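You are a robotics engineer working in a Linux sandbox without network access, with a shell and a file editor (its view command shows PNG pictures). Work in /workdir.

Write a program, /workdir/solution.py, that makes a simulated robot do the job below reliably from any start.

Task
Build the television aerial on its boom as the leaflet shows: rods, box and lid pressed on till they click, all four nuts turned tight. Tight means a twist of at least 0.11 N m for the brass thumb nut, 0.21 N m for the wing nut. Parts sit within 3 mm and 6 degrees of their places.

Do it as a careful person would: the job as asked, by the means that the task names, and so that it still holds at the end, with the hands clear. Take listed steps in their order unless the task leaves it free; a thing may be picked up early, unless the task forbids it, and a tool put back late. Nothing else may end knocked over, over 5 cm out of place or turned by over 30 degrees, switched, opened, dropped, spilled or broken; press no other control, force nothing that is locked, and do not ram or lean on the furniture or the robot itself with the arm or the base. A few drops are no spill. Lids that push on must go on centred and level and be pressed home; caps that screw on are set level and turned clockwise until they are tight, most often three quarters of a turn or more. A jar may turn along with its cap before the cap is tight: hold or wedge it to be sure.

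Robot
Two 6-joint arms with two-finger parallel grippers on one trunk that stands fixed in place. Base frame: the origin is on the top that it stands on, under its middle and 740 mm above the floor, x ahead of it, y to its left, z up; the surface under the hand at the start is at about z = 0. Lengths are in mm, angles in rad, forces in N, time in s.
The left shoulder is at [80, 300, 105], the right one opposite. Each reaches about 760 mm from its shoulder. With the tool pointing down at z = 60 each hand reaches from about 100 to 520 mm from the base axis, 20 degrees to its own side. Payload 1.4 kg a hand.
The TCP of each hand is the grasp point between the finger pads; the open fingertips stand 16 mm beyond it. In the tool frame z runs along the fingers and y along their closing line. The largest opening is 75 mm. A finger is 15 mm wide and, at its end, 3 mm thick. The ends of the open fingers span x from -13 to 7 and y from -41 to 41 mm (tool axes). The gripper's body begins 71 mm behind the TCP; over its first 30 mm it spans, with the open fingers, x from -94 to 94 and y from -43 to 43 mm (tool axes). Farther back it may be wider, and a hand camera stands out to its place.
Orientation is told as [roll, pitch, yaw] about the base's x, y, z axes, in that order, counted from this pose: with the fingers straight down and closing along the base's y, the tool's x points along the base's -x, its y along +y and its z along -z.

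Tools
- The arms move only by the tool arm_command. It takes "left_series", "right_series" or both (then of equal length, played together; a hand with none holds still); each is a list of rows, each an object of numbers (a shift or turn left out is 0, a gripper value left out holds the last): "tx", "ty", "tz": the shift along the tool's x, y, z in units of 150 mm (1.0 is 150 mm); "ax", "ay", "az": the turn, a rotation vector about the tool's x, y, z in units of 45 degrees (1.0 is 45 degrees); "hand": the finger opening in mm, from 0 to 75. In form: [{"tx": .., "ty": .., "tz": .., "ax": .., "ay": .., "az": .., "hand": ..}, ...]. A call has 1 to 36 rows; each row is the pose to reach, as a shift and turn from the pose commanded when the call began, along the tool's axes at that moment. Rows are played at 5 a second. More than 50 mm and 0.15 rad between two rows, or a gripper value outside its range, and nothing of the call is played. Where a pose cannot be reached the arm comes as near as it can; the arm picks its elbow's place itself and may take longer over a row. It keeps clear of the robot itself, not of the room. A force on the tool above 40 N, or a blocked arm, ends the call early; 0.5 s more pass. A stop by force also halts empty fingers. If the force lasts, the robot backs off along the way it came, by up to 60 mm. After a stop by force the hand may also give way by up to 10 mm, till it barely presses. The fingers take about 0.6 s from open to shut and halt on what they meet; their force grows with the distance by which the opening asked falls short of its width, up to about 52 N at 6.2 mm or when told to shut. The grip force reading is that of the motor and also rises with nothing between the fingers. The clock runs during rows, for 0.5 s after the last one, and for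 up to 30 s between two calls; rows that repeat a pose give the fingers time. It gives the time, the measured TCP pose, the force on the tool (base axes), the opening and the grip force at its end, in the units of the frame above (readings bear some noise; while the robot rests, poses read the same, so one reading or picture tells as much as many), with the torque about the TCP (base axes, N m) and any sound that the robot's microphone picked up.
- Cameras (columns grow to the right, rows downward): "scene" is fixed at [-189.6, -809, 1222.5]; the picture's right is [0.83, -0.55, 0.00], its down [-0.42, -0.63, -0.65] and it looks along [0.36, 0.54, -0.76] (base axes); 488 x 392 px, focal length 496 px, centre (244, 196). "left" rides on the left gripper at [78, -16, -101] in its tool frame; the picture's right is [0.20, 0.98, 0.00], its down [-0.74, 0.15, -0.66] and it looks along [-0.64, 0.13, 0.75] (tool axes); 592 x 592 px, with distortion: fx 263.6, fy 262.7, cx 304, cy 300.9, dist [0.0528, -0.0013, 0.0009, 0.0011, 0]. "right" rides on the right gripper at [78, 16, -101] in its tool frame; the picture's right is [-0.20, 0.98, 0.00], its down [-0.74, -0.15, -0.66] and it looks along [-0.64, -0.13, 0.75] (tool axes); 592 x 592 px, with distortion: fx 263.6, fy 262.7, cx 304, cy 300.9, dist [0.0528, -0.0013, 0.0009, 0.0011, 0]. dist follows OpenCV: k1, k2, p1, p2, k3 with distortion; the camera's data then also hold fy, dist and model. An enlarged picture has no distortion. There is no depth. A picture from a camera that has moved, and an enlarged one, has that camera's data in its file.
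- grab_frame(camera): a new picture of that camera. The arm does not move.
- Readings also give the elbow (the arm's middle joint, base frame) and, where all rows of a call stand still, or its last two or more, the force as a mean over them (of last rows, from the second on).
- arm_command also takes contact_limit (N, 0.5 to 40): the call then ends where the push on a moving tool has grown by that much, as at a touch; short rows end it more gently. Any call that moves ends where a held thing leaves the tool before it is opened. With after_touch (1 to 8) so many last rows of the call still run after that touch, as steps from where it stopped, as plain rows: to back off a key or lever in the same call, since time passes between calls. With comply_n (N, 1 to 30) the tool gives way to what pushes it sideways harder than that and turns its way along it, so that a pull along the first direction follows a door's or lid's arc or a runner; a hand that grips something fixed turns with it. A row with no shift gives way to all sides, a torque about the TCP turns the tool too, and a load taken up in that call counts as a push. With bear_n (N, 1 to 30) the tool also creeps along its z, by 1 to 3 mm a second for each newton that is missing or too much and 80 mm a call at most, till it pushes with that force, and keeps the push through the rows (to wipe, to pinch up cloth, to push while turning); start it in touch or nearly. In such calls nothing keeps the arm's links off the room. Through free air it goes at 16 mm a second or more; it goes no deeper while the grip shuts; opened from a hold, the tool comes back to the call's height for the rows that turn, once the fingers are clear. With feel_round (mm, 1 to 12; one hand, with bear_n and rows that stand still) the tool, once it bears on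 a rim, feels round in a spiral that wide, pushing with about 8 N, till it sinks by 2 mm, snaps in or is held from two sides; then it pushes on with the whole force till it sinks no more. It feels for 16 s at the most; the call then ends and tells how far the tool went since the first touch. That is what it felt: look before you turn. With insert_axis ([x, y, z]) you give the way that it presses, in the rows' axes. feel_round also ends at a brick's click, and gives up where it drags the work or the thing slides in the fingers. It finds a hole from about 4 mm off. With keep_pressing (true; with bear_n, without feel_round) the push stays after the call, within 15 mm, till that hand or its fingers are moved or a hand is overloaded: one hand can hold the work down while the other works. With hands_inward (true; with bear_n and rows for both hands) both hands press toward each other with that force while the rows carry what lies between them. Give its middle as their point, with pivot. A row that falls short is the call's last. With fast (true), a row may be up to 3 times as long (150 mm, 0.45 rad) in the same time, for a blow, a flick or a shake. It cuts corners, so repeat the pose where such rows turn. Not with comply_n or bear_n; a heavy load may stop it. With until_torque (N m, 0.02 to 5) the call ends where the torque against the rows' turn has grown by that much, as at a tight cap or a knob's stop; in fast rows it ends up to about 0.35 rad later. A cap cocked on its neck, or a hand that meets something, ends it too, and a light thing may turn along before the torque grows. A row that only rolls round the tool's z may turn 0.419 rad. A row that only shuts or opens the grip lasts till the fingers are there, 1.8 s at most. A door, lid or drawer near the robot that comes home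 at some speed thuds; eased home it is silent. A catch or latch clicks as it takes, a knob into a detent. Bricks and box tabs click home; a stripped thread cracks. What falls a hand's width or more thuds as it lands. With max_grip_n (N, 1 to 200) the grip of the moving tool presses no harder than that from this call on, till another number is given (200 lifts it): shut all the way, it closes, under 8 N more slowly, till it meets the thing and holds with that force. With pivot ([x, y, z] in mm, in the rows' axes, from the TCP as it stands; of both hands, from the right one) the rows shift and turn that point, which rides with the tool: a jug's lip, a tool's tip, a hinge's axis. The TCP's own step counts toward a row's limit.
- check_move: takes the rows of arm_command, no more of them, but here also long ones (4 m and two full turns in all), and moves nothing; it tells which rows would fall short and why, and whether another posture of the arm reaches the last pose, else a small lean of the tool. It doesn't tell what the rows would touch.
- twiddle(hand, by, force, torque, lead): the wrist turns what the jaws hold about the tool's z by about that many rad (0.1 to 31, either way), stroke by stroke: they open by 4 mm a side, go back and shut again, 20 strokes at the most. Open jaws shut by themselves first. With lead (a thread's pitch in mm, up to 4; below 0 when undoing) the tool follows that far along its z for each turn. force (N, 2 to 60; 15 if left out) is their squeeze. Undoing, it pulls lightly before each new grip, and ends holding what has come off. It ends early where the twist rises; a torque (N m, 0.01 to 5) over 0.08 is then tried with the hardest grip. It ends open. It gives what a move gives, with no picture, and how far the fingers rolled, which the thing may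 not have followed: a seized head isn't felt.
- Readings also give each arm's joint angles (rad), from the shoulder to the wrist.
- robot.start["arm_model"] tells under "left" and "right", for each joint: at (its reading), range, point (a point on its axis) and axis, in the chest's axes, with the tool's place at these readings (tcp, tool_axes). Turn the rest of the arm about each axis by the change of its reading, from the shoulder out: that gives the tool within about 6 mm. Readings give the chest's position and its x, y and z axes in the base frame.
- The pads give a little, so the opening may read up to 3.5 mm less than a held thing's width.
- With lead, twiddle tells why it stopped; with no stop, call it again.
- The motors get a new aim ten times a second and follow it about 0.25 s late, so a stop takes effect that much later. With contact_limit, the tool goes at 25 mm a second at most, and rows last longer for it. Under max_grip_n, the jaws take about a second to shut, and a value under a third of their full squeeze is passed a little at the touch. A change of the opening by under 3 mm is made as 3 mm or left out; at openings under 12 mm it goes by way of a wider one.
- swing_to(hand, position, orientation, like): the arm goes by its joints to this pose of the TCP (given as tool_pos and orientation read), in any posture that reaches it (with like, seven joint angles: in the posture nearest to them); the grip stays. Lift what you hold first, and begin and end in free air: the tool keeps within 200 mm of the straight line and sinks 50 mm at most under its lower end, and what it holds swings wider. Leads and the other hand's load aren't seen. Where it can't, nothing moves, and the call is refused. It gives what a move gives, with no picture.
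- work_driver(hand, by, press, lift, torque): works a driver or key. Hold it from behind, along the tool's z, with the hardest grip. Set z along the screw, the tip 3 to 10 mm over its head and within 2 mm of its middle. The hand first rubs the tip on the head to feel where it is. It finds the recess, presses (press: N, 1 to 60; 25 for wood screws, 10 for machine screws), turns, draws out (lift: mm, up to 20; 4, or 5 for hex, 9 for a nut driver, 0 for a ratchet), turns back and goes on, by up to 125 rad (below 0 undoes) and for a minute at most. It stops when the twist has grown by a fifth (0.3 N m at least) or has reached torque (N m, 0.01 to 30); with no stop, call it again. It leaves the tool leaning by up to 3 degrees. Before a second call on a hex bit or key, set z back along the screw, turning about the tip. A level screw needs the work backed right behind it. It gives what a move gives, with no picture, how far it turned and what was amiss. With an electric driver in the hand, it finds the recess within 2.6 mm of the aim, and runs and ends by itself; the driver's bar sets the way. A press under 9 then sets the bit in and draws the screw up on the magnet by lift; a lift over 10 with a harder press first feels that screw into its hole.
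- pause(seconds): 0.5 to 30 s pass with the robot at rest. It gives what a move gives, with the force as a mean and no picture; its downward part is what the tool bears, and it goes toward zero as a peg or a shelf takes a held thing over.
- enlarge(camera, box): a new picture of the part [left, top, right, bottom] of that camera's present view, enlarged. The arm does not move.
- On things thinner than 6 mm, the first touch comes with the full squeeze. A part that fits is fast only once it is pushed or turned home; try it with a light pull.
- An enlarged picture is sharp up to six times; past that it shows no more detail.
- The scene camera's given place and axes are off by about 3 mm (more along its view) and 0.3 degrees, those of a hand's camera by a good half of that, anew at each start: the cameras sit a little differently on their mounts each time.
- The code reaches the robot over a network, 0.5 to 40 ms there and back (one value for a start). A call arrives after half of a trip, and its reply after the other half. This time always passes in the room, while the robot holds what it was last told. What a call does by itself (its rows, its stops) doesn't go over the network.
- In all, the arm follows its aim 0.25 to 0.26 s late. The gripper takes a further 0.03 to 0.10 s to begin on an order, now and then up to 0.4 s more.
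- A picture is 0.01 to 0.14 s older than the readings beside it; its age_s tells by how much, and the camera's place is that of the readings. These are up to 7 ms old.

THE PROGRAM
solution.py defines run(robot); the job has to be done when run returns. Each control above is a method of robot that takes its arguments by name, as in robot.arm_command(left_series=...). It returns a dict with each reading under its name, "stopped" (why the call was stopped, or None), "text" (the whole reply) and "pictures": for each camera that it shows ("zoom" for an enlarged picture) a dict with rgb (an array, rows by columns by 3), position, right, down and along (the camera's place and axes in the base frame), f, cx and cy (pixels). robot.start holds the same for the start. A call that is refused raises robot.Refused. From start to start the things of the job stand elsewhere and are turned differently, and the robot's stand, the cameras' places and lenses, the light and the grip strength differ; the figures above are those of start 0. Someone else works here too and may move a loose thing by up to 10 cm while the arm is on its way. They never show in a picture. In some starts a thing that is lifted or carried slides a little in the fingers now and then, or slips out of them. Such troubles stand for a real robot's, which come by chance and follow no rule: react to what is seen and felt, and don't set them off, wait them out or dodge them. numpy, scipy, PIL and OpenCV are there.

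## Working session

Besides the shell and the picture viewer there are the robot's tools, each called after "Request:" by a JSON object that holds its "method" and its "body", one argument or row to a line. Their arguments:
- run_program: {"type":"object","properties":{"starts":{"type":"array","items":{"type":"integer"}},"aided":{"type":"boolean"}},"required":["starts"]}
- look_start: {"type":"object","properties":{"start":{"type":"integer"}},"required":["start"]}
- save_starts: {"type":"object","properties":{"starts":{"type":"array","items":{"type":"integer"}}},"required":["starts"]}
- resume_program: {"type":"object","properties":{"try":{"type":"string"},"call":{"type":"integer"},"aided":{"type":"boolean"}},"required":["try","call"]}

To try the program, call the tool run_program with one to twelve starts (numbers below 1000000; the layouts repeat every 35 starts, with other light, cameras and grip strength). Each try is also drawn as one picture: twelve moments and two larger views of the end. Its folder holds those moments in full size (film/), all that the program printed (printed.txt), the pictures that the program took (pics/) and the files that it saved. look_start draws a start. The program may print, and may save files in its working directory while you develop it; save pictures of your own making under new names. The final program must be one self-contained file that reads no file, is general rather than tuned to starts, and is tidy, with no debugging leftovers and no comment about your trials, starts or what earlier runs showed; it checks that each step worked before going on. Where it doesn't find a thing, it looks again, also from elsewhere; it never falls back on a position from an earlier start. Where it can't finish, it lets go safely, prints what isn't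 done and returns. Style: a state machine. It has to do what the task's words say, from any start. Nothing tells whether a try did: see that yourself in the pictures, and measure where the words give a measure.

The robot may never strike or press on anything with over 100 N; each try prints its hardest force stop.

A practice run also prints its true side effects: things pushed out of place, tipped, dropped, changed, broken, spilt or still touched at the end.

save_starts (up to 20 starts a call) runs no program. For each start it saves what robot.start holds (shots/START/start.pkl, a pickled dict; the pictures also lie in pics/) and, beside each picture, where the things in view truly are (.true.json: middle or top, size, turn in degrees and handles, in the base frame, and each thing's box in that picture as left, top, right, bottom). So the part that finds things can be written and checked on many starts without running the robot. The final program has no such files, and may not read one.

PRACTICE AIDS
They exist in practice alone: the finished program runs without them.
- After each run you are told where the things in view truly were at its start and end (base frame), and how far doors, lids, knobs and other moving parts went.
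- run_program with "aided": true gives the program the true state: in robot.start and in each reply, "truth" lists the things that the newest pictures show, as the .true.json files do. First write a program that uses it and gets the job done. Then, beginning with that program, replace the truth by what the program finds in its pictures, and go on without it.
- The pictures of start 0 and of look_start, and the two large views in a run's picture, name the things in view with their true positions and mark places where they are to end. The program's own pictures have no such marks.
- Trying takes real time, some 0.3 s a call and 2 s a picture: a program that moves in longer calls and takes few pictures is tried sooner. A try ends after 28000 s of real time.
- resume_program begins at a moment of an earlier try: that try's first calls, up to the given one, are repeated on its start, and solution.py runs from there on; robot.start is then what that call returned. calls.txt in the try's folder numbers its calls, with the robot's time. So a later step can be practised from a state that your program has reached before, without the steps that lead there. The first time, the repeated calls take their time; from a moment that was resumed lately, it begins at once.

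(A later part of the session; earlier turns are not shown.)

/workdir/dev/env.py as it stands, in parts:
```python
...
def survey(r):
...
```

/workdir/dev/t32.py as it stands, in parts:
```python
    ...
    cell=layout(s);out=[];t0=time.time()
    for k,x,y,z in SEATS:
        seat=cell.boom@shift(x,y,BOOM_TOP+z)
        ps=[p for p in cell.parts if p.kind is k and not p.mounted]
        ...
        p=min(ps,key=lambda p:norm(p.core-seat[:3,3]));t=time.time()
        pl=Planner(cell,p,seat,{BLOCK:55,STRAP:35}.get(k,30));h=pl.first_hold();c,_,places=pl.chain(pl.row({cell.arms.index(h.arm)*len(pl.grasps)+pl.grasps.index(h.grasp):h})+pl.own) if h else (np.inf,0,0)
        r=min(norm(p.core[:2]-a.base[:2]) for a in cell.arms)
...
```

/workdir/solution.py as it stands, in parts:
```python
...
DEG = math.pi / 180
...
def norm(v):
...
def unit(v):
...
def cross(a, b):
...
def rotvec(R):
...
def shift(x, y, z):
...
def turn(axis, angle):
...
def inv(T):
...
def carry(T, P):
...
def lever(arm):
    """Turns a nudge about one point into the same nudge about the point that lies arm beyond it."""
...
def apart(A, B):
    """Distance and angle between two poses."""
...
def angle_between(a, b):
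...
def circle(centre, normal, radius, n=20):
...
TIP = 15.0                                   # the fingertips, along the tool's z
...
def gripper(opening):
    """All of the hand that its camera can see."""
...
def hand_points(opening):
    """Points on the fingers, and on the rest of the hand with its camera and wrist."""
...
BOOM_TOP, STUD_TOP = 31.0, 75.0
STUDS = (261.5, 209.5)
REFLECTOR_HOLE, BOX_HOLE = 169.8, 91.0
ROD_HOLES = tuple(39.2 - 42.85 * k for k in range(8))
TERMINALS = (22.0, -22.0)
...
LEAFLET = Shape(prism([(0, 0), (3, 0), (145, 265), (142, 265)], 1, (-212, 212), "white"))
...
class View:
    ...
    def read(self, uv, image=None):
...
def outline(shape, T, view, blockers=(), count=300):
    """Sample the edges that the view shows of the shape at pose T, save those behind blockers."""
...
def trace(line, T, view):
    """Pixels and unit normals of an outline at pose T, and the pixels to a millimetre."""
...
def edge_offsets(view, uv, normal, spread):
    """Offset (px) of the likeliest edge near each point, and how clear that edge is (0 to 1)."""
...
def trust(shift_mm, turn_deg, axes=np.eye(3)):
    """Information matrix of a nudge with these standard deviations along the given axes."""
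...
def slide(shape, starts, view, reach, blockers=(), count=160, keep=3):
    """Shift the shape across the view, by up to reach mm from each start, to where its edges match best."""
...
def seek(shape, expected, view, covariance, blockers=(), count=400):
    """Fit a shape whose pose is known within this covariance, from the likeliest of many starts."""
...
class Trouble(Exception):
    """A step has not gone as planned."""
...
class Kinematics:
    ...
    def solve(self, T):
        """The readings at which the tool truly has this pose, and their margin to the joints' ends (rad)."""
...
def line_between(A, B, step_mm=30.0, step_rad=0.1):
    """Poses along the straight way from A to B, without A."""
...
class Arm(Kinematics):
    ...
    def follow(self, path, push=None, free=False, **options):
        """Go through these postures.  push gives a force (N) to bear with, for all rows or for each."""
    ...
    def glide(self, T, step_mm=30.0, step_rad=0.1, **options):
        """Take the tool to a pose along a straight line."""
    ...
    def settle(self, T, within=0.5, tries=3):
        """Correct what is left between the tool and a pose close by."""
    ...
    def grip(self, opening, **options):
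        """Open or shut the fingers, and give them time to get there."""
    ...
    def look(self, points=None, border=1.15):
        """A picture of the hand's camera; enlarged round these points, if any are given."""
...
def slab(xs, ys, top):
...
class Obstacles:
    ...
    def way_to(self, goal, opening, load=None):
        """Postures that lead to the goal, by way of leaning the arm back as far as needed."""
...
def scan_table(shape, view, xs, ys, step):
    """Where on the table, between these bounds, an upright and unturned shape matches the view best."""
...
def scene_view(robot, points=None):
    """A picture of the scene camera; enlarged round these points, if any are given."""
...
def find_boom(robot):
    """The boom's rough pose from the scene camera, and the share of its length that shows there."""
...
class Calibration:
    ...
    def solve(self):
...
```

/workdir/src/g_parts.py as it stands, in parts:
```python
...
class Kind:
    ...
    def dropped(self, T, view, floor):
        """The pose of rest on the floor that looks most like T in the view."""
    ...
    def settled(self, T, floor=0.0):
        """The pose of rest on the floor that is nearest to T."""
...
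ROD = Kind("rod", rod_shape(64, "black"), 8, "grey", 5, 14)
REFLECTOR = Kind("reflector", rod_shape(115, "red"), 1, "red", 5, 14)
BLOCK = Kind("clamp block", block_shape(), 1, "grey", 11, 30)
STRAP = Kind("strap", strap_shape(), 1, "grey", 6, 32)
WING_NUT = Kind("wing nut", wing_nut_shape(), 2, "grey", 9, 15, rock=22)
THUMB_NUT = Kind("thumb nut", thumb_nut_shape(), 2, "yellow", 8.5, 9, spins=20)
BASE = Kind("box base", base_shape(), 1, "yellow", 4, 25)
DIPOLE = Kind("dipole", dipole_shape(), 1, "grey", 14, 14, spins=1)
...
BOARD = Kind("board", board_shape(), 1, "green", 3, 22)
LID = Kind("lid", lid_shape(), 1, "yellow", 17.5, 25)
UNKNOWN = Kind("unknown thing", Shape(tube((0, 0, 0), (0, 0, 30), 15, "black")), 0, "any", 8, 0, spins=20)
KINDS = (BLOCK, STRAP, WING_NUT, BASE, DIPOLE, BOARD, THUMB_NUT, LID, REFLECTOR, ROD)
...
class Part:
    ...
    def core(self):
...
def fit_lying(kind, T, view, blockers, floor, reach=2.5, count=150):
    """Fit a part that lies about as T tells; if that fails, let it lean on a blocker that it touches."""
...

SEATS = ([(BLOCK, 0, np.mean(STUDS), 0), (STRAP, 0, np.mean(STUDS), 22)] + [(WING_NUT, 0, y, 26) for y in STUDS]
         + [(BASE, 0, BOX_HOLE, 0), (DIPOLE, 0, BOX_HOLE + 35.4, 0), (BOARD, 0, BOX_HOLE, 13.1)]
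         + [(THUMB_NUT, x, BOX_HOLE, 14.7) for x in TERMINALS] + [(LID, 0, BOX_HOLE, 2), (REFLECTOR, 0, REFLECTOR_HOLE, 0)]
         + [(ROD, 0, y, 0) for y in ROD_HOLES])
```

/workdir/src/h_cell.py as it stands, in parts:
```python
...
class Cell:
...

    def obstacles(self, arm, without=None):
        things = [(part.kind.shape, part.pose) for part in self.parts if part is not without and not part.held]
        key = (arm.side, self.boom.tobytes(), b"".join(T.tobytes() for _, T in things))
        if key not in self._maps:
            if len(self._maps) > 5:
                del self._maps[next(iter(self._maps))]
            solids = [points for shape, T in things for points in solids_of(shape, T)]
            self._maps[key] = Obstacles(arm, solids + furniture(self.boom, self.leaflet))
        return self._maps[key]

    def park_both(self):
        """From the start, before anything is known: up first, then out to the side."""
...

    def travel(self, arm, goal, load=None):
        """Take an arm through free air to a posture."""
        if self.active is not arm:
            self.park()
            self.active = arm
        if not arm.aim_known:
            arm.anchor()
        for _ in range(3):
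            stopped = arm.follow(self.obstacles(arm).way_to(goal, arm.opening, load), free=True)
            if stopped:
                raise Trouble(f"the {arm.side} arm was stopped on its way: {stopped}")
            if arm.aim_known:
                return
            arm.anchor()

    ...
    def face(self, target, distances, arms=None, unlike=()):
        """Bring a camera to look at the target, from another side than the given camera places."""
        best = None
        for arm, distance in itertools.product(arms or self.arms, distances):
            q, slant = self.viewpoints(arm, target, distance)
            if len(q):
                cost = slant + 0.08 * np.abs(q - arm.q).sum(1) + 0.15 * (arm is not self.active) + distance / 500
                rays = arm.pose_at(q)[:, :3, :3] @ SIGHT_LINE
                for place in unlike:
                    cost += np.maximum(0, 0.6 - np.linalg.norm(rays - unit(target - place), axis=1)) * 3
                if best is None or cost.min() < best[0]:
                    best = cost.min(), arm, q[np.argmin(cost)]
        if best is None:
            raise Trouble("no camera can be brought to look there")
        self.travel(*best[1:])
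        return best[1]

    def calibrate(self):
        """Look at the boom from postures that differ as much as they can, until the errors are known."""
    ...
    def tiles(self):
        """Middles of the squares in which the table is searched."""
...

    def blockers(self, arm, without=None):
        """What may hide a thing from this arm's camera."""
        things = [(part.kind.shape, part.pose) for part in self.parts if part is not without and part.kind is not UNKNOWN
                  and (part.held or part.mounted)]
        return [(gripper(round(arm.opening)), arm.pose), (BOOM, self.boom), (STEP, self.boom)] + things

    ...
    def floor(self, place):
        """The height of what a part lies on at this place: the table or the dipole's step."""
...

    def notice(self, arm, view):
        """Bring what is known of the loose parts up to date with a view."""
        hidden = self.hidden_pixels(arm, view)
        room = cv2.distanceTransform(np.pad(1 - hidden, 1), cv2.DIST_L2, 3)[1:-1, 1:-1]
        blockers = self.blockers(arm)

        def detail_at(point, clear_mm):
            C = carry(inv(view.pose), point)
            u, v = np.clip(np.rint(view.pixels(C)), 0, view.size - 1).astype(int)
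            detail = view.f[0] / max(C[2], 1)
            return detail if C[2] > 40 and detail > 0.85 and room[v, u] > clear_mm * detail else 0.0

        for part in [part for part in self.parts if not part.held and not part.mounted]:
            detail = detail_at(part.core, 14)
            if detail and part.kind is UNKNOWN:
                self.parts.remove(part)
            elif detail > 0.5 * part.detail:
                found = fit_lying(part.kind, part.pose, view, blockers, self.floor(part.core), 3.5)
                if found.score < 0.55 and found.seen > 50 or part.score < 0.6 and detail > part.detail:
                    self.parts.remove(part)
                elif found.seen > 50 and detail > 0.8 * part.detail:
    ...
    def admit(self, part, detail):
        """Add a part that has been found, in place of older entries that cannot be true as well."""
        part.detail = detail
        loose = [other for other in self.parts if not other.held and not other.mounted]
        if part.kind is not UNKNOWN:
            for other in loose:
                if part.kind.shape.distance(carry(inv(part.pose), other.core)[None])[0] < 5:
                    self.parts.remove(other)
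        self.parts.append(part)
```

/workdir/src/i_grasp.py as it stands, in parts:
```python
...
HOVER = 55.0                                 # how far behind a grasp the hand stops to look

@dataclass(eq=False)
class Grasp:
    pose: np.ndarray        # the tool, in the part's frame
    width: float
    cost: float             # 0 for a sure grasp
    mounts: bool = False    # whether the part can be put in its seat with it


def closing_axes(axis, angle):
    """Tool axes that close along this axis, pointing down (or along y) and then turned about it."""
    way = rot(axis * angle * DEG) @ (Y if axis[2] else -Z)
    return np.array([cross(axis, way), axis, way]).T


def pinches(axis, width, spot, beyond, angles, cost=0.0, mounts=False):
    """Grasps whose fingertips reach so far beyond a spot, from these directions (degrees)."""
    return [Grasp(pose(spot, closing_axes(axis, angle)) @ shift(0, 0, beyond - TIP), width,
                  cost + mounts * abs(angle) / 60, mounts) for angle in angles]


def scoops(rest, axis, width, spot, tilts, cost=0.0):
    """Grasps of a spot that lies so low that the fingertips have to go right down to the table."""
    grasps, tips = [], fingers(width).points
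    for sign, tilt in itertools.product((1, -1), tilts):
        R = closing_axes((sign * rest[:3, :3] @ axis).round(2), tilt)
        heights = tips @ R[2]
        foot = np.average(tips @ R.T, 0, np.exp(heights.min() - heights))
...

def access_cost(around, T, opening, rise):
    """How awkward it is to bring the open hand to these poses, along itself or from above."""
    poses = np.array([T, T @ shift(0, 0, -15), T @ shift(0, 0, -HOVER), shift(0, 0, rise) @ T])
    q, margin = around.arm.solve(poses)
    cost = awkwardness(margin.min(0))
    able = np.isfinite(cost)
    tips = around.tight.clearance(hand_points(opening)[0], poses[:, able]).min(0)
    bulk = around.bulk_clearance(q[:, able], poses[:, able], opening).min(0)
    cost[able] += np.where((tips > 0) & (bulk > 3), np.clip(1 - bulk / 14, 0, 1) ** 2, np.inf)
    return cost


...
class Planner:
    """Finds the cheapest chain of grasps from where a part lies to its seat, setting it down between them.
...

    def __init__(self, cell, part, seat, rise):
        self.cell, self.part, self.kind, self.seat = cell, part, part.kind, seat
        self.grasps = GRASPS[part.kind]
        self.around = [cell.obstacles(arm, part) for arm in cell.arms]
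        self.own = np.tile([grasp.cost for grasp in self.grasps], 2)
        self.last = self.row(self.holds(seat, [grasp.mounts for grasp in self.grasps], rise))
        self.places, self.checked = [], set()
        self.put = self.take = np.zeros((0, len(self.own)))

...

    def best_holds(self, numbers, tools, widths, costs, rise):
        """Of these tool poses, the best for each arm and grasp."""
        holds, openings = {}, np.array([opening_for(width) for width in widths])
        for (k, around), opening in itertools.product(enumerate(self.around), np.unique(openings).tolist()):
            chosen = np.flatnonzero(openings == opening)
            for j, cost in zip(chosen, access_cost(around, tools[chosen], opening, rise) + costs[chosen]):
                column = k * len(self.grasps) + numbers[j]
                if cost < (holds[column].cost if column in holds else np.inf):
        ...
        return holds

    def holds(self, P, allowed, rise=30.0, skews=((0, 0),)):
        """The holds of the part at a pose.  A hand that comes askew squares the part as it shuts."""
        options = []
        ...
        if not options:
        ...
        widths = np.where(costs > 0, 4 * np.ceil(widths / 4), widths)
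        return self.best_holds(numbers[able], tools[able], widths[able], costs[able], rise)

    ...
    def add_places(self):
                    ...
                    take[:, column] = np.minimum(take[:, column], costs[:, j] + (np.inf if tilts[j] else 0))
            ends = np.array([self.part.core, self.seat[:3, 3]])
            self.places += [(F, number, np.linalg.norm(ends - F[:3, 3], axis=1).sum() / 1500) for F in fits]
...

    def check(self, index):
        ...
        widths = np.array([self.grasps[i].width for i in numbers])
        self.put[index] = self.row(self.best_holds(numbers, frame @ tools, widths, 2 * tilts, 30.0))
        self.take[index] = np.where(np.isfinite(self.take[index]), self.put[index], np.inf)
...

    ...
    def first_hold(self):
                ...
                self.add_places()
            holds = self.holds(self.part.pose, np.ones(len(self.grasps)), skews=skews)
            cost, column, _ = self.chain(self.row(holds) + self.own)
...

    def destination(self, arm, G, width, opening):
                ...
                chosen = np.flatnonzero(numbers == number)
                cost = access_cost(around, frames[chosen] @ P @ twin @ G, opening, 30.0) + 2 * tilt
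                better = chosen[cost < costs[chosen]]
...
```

```bash
cd /workdir; export OMP_NUM_THREADS=1 OPENBLAS_NUM_THREADS=1; python - <<'E'
p='/workdir/src/i_grasp.py';s=open(p).read()
s=s.replace("def access_cost(around, T, opening, rise):","def access_cost(around, T, opening, rise=30.0, back=HOVER):")
s=s.replace("T @ shift(0, 0, -HOVER), shift(0, 0, rise) @ T])","T @ shift(0, 0, -back), shift(0, 0, rise) @ T])")
s=s.replace("def best_holds(self, numbers, tools, widths, costs, rise):","def best_holds(self, numbers, tools, widths, costs, *room):")
s=s.replace("access_cost(around, tools[chosen], opening, rise)","access_cost(around, tools[chosen], opening, *room)")
s=s.replace("def holds(self, P, allowed, rise=30.0, skews=((0, 0),)):","def holds(self, P, allowed, skews, *room):")
s=s.replace("costs[able], rise)","costs[able], *room)")
s=s.replace("self.holds(seat, [grasp.mounts for grasp in self.grasps], rise))","self.holds(seat.pose(cell.boom), [grasp.mounts for grasp in self.grasps], self.SKEWS[:1], seat.entry + 8, 20))")
s=s.replace("def __init__(self, cell, part, seat, rise):","def __init__(self, cell, part, seat):")
s=s.replace("2 * tilts, 30.0))","2 * tilts))").replace("opening, 30.0) + 2 * tilt","opening) + 2 * tilt").replace("skews=skews)","skews)")
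s=s.replace("self.seat[:3, 3]])","self.seat.pose(self.cell.boom)[:3, 3]])")
open(p,'w').write(s)
p='/workdir/src/g_parts.py';s=open(p).read()
s=s[:s.index("SEATS = (")]+'''@dataclass(eq=False)
class Seat:
    """Where a part belongs, and how it is fixed there: "rests", "clicks" or "screws"."""
    kind: Kind
    place: tuple            # from the middle of the boom's top
    entry: float            # how far above its seat the part first meets what guides it
    fixing: str
    part: Part = None

    def pose(self, boom):
        return boom @ shift(0, 0, BOOM_TOP) @ shift(*self.place)


def seats():
    """In the order of the leaflet."""
    clamp = np.mean(STUDS)
    return [Seat(BLOCK, (0, clamp, 0), 44, "rests"), Seat(STRAP, (0, clamp, 22), 22, "rests"),
            *[Seat(WING_NUT, (0, y, 26), 18, "screws") for y in STUDS],
            Seat(BASE, (0, BOX_HOLE, 0), 12, "clicks"), Seat(DIPOLE, (0, BOX_HOLE + 35.4, 0), 17.4, "rests"),
            Seat(BOARD, (0, BOX_HOLE, 13.1), 12.9, "rests"),
            *[Seat(THUMB_NUT, (x, BOX_HOLE, 14.7), 11.3, "screws") for x in TERMINALS],
            Seat(LID, (0, BOX_HOLE, 2), 12, "clicks"), Seat(REFLECTOR, (0, REFLECTOR_HOLE, 0), 11, "clicks"),
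            *[Seat(ROD, (0, y, 0), 11, "clicks") for y in ROD_HOLES]]


'''
open(p,'w').write(s)
p='/workdir/src/h_cell.py';s=open(p).read()
s=s.replace('''    def travel(self, arm, goal, load=None):
        """Take an arm through free air to a posture."""''','''    def travel(self, arm, goal, load=None, hand=None):
        """Take an arm through free air to a posture, with the points that it carries or with a new opening."""''')
s=s.replace("stopped = arm.follow(self.obstacles(arm).way_to(goal, arm.opening, load), free=True)","stopped = arm.follow(self.obstacles(arm).way_to(goal, max(arm.opening, hand or 0), load), free=True, hand=hand)")
s=s.replace('''        self.travel(*best[1:])
''','''        self.travel(*best[1:], hand=75)
''')
s=s.replace('''    def blockers(self, arm, without=None):''','''    def survey(self, places):
        for middle in places:
            try:
                arm = self.face(middle, (300, 360, 430))
            except Trouble:
                continue
            self.notice(arm, arm.look(middle + slab((-125, 125), (-135, 135), 0), 1.0))

    def blockers(self, arm, without=None):''')
open(p,'w').write(s)
p='/workdir/dev/t32.py';s=open(p).read()
s=s.replace("""    for k,x,y,z in SEATS:
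        seat=cell.boom@shift(x,y,BOOM_TOP+z)""","""    for S in seats():
        k=S.kind;seat=S.pose(cell.boom)""").replace("Planner(cell,p,seat,{BLOCK:55,STRAP:35}.get(k,30))","Planner(cell,p,S)")
open(p,'w').write(s)
E
cat > src/j_hands.py <<'E'
# ---------------------------------------------------------------------------
# Taking parts up, setting them down and bringing them to their seats
# ---------------------------------------------------------------------------

GRIP = 30.0                                  # N


class Load:
    """A part in a hand.  G is the tool's pose in the part's frame."""

    def __init__(self, cell, part, hold):
        self.cell, self.part, self.kind, self.arm, self.grasp = cell, part, part.kind, hold.arm, hold.grasp
        self.opening, self.G = hold.opening, inv(part.pose) @ hold.arm.pose
        self.origin = hold.arm.pose

    @property
    def points(self):
        return carry(inv(self.G), self.kind.skin)

    def hand(self):
        return gripper(round(self.grasp.width)), self.arm.pose

    def move(self, T, **options):
        stopped = self.arm.glide(T, **options)
        self.part.pose = self.arm.pose @ inv(self.G)
        if stopped:
            raise Trouble(f"a move with the {self.kind.name} was stopped: {stopped}")

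    def carry_to(self, T):
        q, margin = self.arm.solve(T)
        if margin < 0:
            raise Trouble("a pose is out of reach")
        self.cell.travel(self.arm, q, self.points)
        self.part.pose = self.arm.pose @ inv(self.G)

    def squared(self):
        """G, with the gripped faces flat on the pads and midway between them."""
        own = min((inv(twin @ self.grasp.pose) @ self.G for twin in self.kind.twins), key=lambda M: norm(rotvec(M[:3, :3])))
        pinch = (0, 0, TIP - 4)
        M = pose(pinch) @ turn(unit(cross(Y, own[1, :3])), angle_between(Y, own[1, :3])) @ pose(np.negative(pinch))
        return self.G @ M @ shift(0, -(own @ M)[1, 3], 0)

    def examine(self, view, starts, slide_mm, turn_deg):
        """Find how the part sits in the hand.  Returns whether it shows there."""
        axes = self.arm.pose[:3, :3]
        doubt = np.linalg.inv(trust((slide_mm, 0.6, slide_mm), (2, turn_deg, 2), axes))
        fits = []
        for G in starts:
            expected = self.arm.pose @ inv(G)
            about = lever(expected[:3, 3] - carry(self.arm.pose, (0, 0, TIP - 4)))
            fits.append(seek(self.kind.shape, expected, view, about @ doubt @ about.T, [self.hand()], 300))
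        found = max(fits, key=lambda f: f.score)
        if found.score > 0.5:
            self.part.pose, self.G = found.pose, inv(found.pose) @ self.arm.pose
        return found.score > 0.5

    def close_up(self):
        """Points round what the camera needs to see of the part."""
        points = self.points[np.linalg.norm(self.points - (0, 0, TIP), axis=1) < 55]
        return carry(self.arm.pose, points)


class Hands(Cell):
    def approach(self, part, hold):
        """Bring the open hand near a part and look.  Returns whether the part still lies as it did."""
        arm, before = hold.arm, part.pose
        self.travel(arm, arm.solve(hold.tool @ shift(0, 0, -HOVER))[0], hand=hold.opening)
        view = arm.look()
        self.notice(arm, view, without=part)
        found = refind(part, view, self.blockers(arm), self.floor(part.core))
        if found.score < 0.55:
            self.parts.remove(part)
            self.notice(arm, view)
            return False
        part.pose, hold.tool = found.pose, found.pose @ inv(before) @ hold.tool
        hold.tool[2, 3] -= min(0.0, carry(hold.tool, hand_points(hold.opening)[0])[:, 2].min() - 0.1)
        distance, angle = apart(before, part.pose)
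        return distance < 8 and angle < 0.2 and arm.solve(hold.tool)[1] > -0.01

    def pick(self, part, hold):
        arm = hold.arm
        way = np.r_[line_between(arm.pose, hold.tool @ shift(0, 0, -14), 22), line_between(hold.tool @ shift(0, 0, -14), hold.tool, 7)]
        stopped = arm.follow(arm.solve(way)[0])
        arm.settle(hold.tool, 0.8, 2)
        if stopped or apart(arm.pose, hold.tool)[0] > 3:
            raise Trouble(f"the fingers met something at the {part.kind.name}")
        arm.grip(0, max_grip_n=GRIP)
        load = Load(self, part, hold)
        if not hold.grasp.width - 5 < arm.opening < hold.grasp.width + 4:
            raise Trouble(f"the fingers did not shut on the {part.kind.name}")
        part.held = True
        load.move(shift(0, 0, 30) @ arm.pose, step_mm=12)
        if not load.examine(arm.look(load.close_up(), 1.3), [load.squared(), load.G], 2.0, 5.0):
            raise Trouble(f"the {part.kind.name} does not show in the hand")
        return load

    def set_down(self, load, P):
        arm, part, T = load.arm, load.part, P @ load.G
        load.carry_to(shift(0, 0, 30) @ T)
        self.lower(load, T, 1.0)
        self.let_go(load, T @ shift(0, 0, -HOVER))
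        part.pose = part.kind.settled(P)

    def lower(self, load, T, beyond):
        arm = load.arm
        near = shift(0, 0, 5) @ T
        way = np.r_[line_between(arm.pose, near, 15), line_between(near, shift(0, 0, -beyond) @ T, 3)]
        stopped = arm.follow(arm.solve(way)[0])
        load.part.pose = arm.pose @ inv(load.G)
        if stopped:
            raise Trouble(f"setting down the {load.kind.name} was stopped: {stopped}")

    def let_go(self, load, clear):
        arm = load.arm
        arm.grip(load.opening)
        load.part.held = False
        arm.glide(clear, step_mm=15)


def refind(part, view, blockers, floor):
    """Fit a part that has been seen before, and may lie a little off from there."""
    starts = [part.pose] + [part.kind.dropped(T, view, floor) for T in slide(part.kind.shape, [part.pose], view, 8, blockers)]
    return max((fit_lying(part.kind, T, view, blockers, floor, 3.0, 300) for T in starts), key=lambda found: found.score)


E
python - <<'E'
p='/workdir/src/h_cell.py';s=open(p).read()
s=s.replace("def notice(self, arm, view):","def notice(self, arm, view, without=None):")
s=s.replace("for part in [part for part in self.parts if not part.held and not part.mounted]:","for part in [part for part in self.loose() if part is not without]:")
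s=s.replace("""        loose = [other for other in self.parts if not other.held and not other.mounted]
""","").replace("for other in loose:","for other in self.loose():")
s=s.replace('''    def obstacles(self, arm, without=None):''','''    def loose(self):
        return [part for part in self.parts if not part.held and not part.mounted]

    def obstacles(self, arm, without=None):''')
open(p,'w').write(s)
E
cat > dev/dbg.py <<'E'
# ---- dev harness
import pickle,time,os,sys,traceback
_f=None;_t0=time.time();NCALL=[0];CLOCK=[0];PICN=[0];TRUTH={}
_print=print
def print(*a):
    global _f
    _f=_f or open('dbg.txt','w');_f.write('[%d %.0fs r%.0f c%.0f] '%(NCALL[0],CLOCK[0],time.time()-_t0,time.process_time())+' '.join(map(str,a))+'\n');_f.flush()
np.set_printoptions(precision=2,suppress=True,linewidth=200)
class Spy:
    def __init__(s,robot): s.r=robot;s.start=robot.start;s.Refused=robot.Refused
    def __getattr__(s,n):
        f=getattr(s.r,n)
        def g(**k):
            NCALL[0]+=1
            r=f(**k);CLOCK[0]=r.get('clock',CLOCK[0])
            for t in r.get('truth') or []: TRUTH[t['name'],round(t['centre'][0]/20),round(t['centre'][1]/20)]=t
            extra={a:b for a,b in r.items() if a not in s.start and a not in('truth','pictures','text','stopped') and 'mean' not in a}
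            if r.get('stopped') or extra: print('   !',n,r.get('stopped'),extra)
            return r
        return g
def mm(d): return np.r_[d[:3],d[3:]/DEG].round(2)
def snap(name,view,items,blockers=()):
    im=view.rgb.copy()
    for j,(shape,T) in enumerate(items):
        line=outline(shape,T,view,blockers,260)
        if len(line.points)<2: continue
        uv,n,sc=trace(line,T,view);w=np.hypot(.25*sc,.7);off,cl=edge_offsets(view,uv,n,w)
        for u,g in zip(uv,cl*(np.abs(off)<1.2*w)): cv2.circle(im,(int(u[0]*16),int(u[1]*16)),20,((0,255,0),(0,255,255))[j%2] if g>.5 else (255,0,0),-1,cv2.LINE_AA,4)
    PICN[0]+=1;cv2.imwrite('d%04d_%03d_%s.jpg'%(NCALL[0],PICN[0],name.replace(' ','_')),im[...,::-1])
ARMF='mount friction droop slack motors q pose opening force aim aim_known hand errors'.split()
def save(cell,name,**extra):
    d=dict(n=NCALL[0],arms=[{k:getattr(a,k) for k in ARMF} for a in cell.arms],boom=cell.boom,leaflet=cell.leaflet,active=cell.arms.index(cell.active) if cell.active else None,
      parts=[dict(vars(p),kind=p.kind.name) for p in cell.parts],extra=extra)
    pickle.dump(d,open('ck%04d_%s.pkl'%(NCALL[0],name.replace(' ','_')),'wb'))
    if not os.path.exists('start.pkl'): pickle.dump({k:v for k,v in cell.robot.start.items()},open('start.pkl','wb'))
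def restore(robot,path,make):
    d=pickle.load(open(path,'rb'));now=robot.start;robot.start=pickle.load(open(os.path.dirname(path)+'/start.pkl','rb'));NCALL[0]=d['n']
    cell=make(robot)
    for a,s in zip(cell.arms,d['arms']): a.__dict__.update(s)
    cell.boom,cell.leaflet=d['boom'],d['leaflet'];cell.active=None if d['active'] is None else cell.arms[d['active']]
    K={k.name:k for k in KINDS+(UNKNOWN,)};cell.parts=[Part(**dict(p,kind=K[p['kind']])) for p in d['parts']]
    return cell,d['extra']
def listing(cell):
    for p in sorted(cell.parts,key=lambda p:p.kind.name): print('    ',p.kind.name,p.core.round(1),'tilt %.0f score %.2f'%(math.degrees(math.acos(np.clip(p.pose[2,2],-1,1))),p.score),'M'*p.mounted)
E
cat > dev/build.py <<'E'
import glob,sys
main=sys.argv[1] if len(sys.argv)>1 else None
parts=[open(f).read() for f in sorted(glob.glob('/workdir/src/[a-z]_*.py')) if not(main and '/z_' in f and 'NOZ' in open(main).read())]
if main:
    parts.append(open('/workdir/dev/dbg.py').read())
    parts.append('CK=%r\n'%(glob.glob('/workdir/runs/'+sys.argv[2]+'*')[0] if len(sys.argv)>2 else None))
    if len(sys.argv)>2: print(parts[-1])
    parts.append(open(main).read())
src=''.join(parts).rstrip()+'\n';compile(src,'solution.py','exec')
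open('/workdir/solution.py','w').write(src)
E
cat > dev/m1.py <<'E'
# NOZ
def run(robot):
    robot=Spy(robot);cell=Hands(robot);cell.park_both()
    cell.boom,sc=find_boom(robot);print('boom',cell.boom[:3,3],sc)
    cell.leaflet,sc=scan_table(LEAFLET,scene_view(robot),(520,650),(-550,550),6);print('leaf',cell.leaflet[:3,3],sc)
    cell.calibrate();print('boom',cell.boom[:3,3])
    cell.survey(cell.tiles());listing(cell);save(cell,'survey')
E
python dev/build.py dev/m1.py; python dev/t32.py 1 | cut -c1-300
```

```text
0.6420044898986816
1 -80.0 8s block r638:3.4/1* | strap r503:0.3/0 | g nut r537:7.9/2* |  base r479:0.4/0 | ipole r296:1.5/1 | board r377:0.0/0 | lid r455:1.8/1 | ector r253:2.0/1 | rod r355:3.4/2 | rod r433:3.9/2 | rod r494:1.8/1 | rod r167:3.6/2 | rod r350:1.7/1 | rod r452:3.6/2 | rod r583:4.2/2
```

Request:
{"method": "run_program", "body": {
  "starts": [0,4,18],
  "aided": true
}}

```text
start 0: the program ran to its end; ended at 248 s after 103 calls; force stops 0; side effects: none; picture: runs/017_start0/film.png
truly, at the start (base frame, mm): folded dipole middle [476.0, 504.0, 11.0], turned -149.0 degrees; matching board middle [478.0, 52.0, 7.0], turned -87.0 degrees; mast clamp block middle [227.0, 440.0, 11.0], turned 176.0 degrees; mast clamp strap middle [687.0, 407.0, 8.0], turned 54.0 degrees; short aerial rod middle [195.0, -409.0, 8.0], turned 138.0 degrees; short aerial rod middle [196.0, -222.0, 8.0], turned -12.0 degrees; short aerial rod middle [444.0, -271.0, 8.0], turned 22.0 degrees; short aerial rod middle [582.0, -336.0, 8.0], turned 149.0 degrees; short aerial rod middle [331.0, -394.0, 8.0], turned 36.0 degrees; short aerial rod middle [587.0, -437.0, 8.0], turned -104.0 degrees; short aerial rod middle [184.0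, 0.0, 8.0], turned -176.0 degrees; short aerial rod middle [416.0, -127.0, 8.0], turned -11.0 degrees; long reflector rod middle [160.0, 204.0, 8.0], turned -6.0 degrees; junction box base middle [457.0, 291.0, 19.0], turned -83.0 degrees; brass thumb nut middle [484.0, -77.0, 9.0], turned 167.0 degrees; junction box lid middle [494.0, 162.0, 18.0], turned 69.0 degrees
truly, at the end (base frame, mm): folded dipole middle [476.0, 504.0, 11.0], turned -149.0 degrees; matching board middle [478.0, 52.0, 7.0], turned -87.0 degrees; mast clamp block middle [227.0, 440.0, 11.0], turned 176.0 degrees; mast clamp strap middle [687.0, 407.0, 8.0], turned 54.0 degrees; short aerial rod middle [195.0, -409.0, 8.0], turned 138.0 degrees; short aerial rod middle [196.0, -222.0, 8.0], turned -12.0 degrees; short aerial rod middle [444.0, -271.0, 8.0], turned 22.0 degrees; short aerial rod middle [582.0, -336.0, 8.0], turned 149.0 degrees; short aerial rod middle [331.0, -394.0, 8.0], turned 36.0 degrees; short aerial rod middle [587.0, -437.0, 8.0], turned -104.0 degrees; short aerial rod middle [184.0, 0.0, 8.0], turned -176.0 degrees; short aerial rod middle [416.0, -127.0, 8.0], turned -11.0 degrees; long reflector rod middle [160.0, 204.0, 8.0], turned -6.0 degrees; junction box base middle [457.0, 291.0, 19.0], turned -83.0 degrees; brass thumb nut middle [258.0, -124.0, 9.0], turned -39.0 degrees; junction box lid middle [494.0, 162.0, 18.0], turned 69.0 degrees

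start 4: the program crashed; ended at 113 s after 54 calls; force stops 0; side effects: yagi boom tipped; picture: runs/017_start4/film.png
truly, at the start (base frame, mm): folded dipole middle [193.0, 98.0, 11.0], turned -46.0 degrees; matching board middle [426.0, -19.0, 7.0], turned 29.0 degrees; mast clamp block middle [610.0, 104.0, 11.0], turned 12.0 degrees; mast clamp strap middle [466.0, 93.0, 8.0], turned -93.0 degrees; short aerial rod middle [559.0, -620.0, 8.0], turned -145.0 degrees; short aerial rod middle [163.0, -318.0, 8.0], turned -155.0 degrees; short aerial rod middle [72.0, -630.0, 8.0], turned -40.0 degrees; short aerial rod middle [489.0, -317.0, 8.0], turned -11.0 degrees; short aerial rod middle [406.0, -557.0, 8.0], turned 165.0 degrees; short aerial rod middle [220.0, -191.0, 8.0], turned 55.0 degrees; short aerial rod middle [387.0, -328.0, 8.0], turned -174.0 degrees; long reflector rod middle [612.0, 308.0, 8.0], turned -172.0 degrees; junction box base middle [290.0, 283.0, 19.0], turned 4.0 degrees; brass thumb nut middle [460.0, -218.0, 9.0], turned 5.0 degrees; brass thumb nut middle [196.0, -70.0, 9.0], turned 14.0 degrees; junction box lid middle [481.0, -138.0, 18.0], turned 95.0 degrees
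truly, at the end (base frame, mm): folded dipole middle [193.0, 98.0, 11.0], turned -46.0 degrees; matching board middle [426.0, -19.0, 7.0], turned 29.0 degrees; mast clamp block middle [610.0, 104.0, 11.0], turned 12.0 degrees; mast clamp strap middle [466.0, 93.0, 8.0], turned -93.0 degrees; short aerial rod middle [559.0, -620.0, 8.0], turned -145.0 degrees; short aerial rod middle [163.0, -318.0, 8.0], turned -155.0 degrees; short aerial rod middle [72.0, -630.0, 8.0], turned -40.0 degrees; short aerial rod middle [566.0, -481.0, 8.0], turned 73.0 degrees; short aerial rod middle [489.0, -317.0, 8.0], turned -11.0 degrees; short aerial rod middle [406.0, -557.0, 8.0], turned 165.0 degrees; short aerial rod middle [220.0, -191.0, 8.0], turned 55.0 degrees; short aerial rod middle [387.0, -328.0, 8.0], turned -174.0 degrees; long reflector rod middle [612.0, 308.0, 8.0], turned -172.0 degrees; junction box base middle [290.0, 283.0, 19.0], turned 4.0 degrees; brass thumb nut middle [460.0, -218.0, 9.0], turned 5.0 degrees; brass thumb nut middle [196.0, -70.0, 9.0], turned 14.0 degrees
Traceback (most recent call last):
  File "solution.py", line 2022, in run
    cell.calibrate();print('boom',cell.boom[:3,3])
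    ~~~~~~~~~~~~~~^^
  File "solution.py", line 1449, in calibrate
    raise Trouble(f"the {arm.side} camera does not find the boom")
<run_path>.Trouble: the left camera does not find the boom

start 18: the program ran to its end; ended at 260 s after 103 calls; force stops 0; side effects: none; picture: runs/017_start18/film.png
truly, at the start (base frame, mm): folded dipole middle [238.0, 190.0, 11.0], turned -7.0 degrees; matching board middle [193.0, 4.0, 7.0], turned -95.0 degrees; mast clamp block middle [422.0, -46.0, 11.0], turned 97.0 degrees; mast clamp strap middle [458.0, 73.0, 8.0], turned -170.0 degrees; short aerial rod middle [300.0, -535.0, 8.0], turned -1.0 degrees; short aerial rod middle [225.0, -382.0, 8.0], turned 48.0 degrees; short aerial rod middle [420.0, -468.0, 8.0], turned 1.0 degrees; short aerial rod middle [495.0, -366.0, 8.0], turned 173.0 degrees; short aerial rod middle [633.0, -392.0, 8.0], turned -27.0 degrees; short aerial rod middle [426.0, -259.0, 8.0], turned -163.0 degrees; short aerial rod middle [264.0, -129.0, 8.0], turned 177.0 degrees; long reflector rod middle [315.0, 411.0, 8.0], turned 60.0 degrees; junction box base middle [512.0, 232.0, 19.0], turned 4.0 degrees; junction box lid middle [174.0, -75.0, 18.0], turned -60.0 degrees; wing nut middle [469.0, 148.0, 5.0], turned -157.0 degrees; wing nut middle [483.0, -72.0, 5.0], turned 151.0 degrees
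truly, at the end (base frame, mm): folded dipole middle [238.0, 190.0, 11.0], turned -7.0 degrees; matching board middle [193.0, 4.0, 7.0], turned -95.0 degrees; mast clamp strap middle [458.0, 73.0, 8.0], turned -170.0 degrees; short aerial rod middle [300.0, -535.0, 8.0], turned -1.0 degrees; short aerial rod middle [212.0, -559.0, 8.0], turned -13.0 degrees; short aerial rod middle [225.0, -382.0, 8.0], turned 48.0 degrees; short aerial rod middle [420.0, -468.0, 8.0], turned 1.0 degrees; short aerial rod middle [495.0, -366.0, 8.0], turned 173.0 degrees; short aerial rod middle [633.0, -392.0, 8.0], turned -27.0 degrees; short aerial rod middle [426.0, -259.0, 8.0], turned -163.0 degrees; short aerial rod middle [264.0, -129.0, 8.0], turned 177.0 degrees; long reflector rod middle [315.0, 411.0, 8.0], turned 60.0 degrees; junction box base middle [512.0, 232.0, 19.0], turned 4.0 degrees; junction box lid middle [174.0, -75.0, 18.0], turned -60.0 degrees; wing nut middle [469.0, 148.0, 5.0], turned -157.0 degrees; wing nut middle [483.0, -72.0, 5.0], turned 151.0 degrees
```

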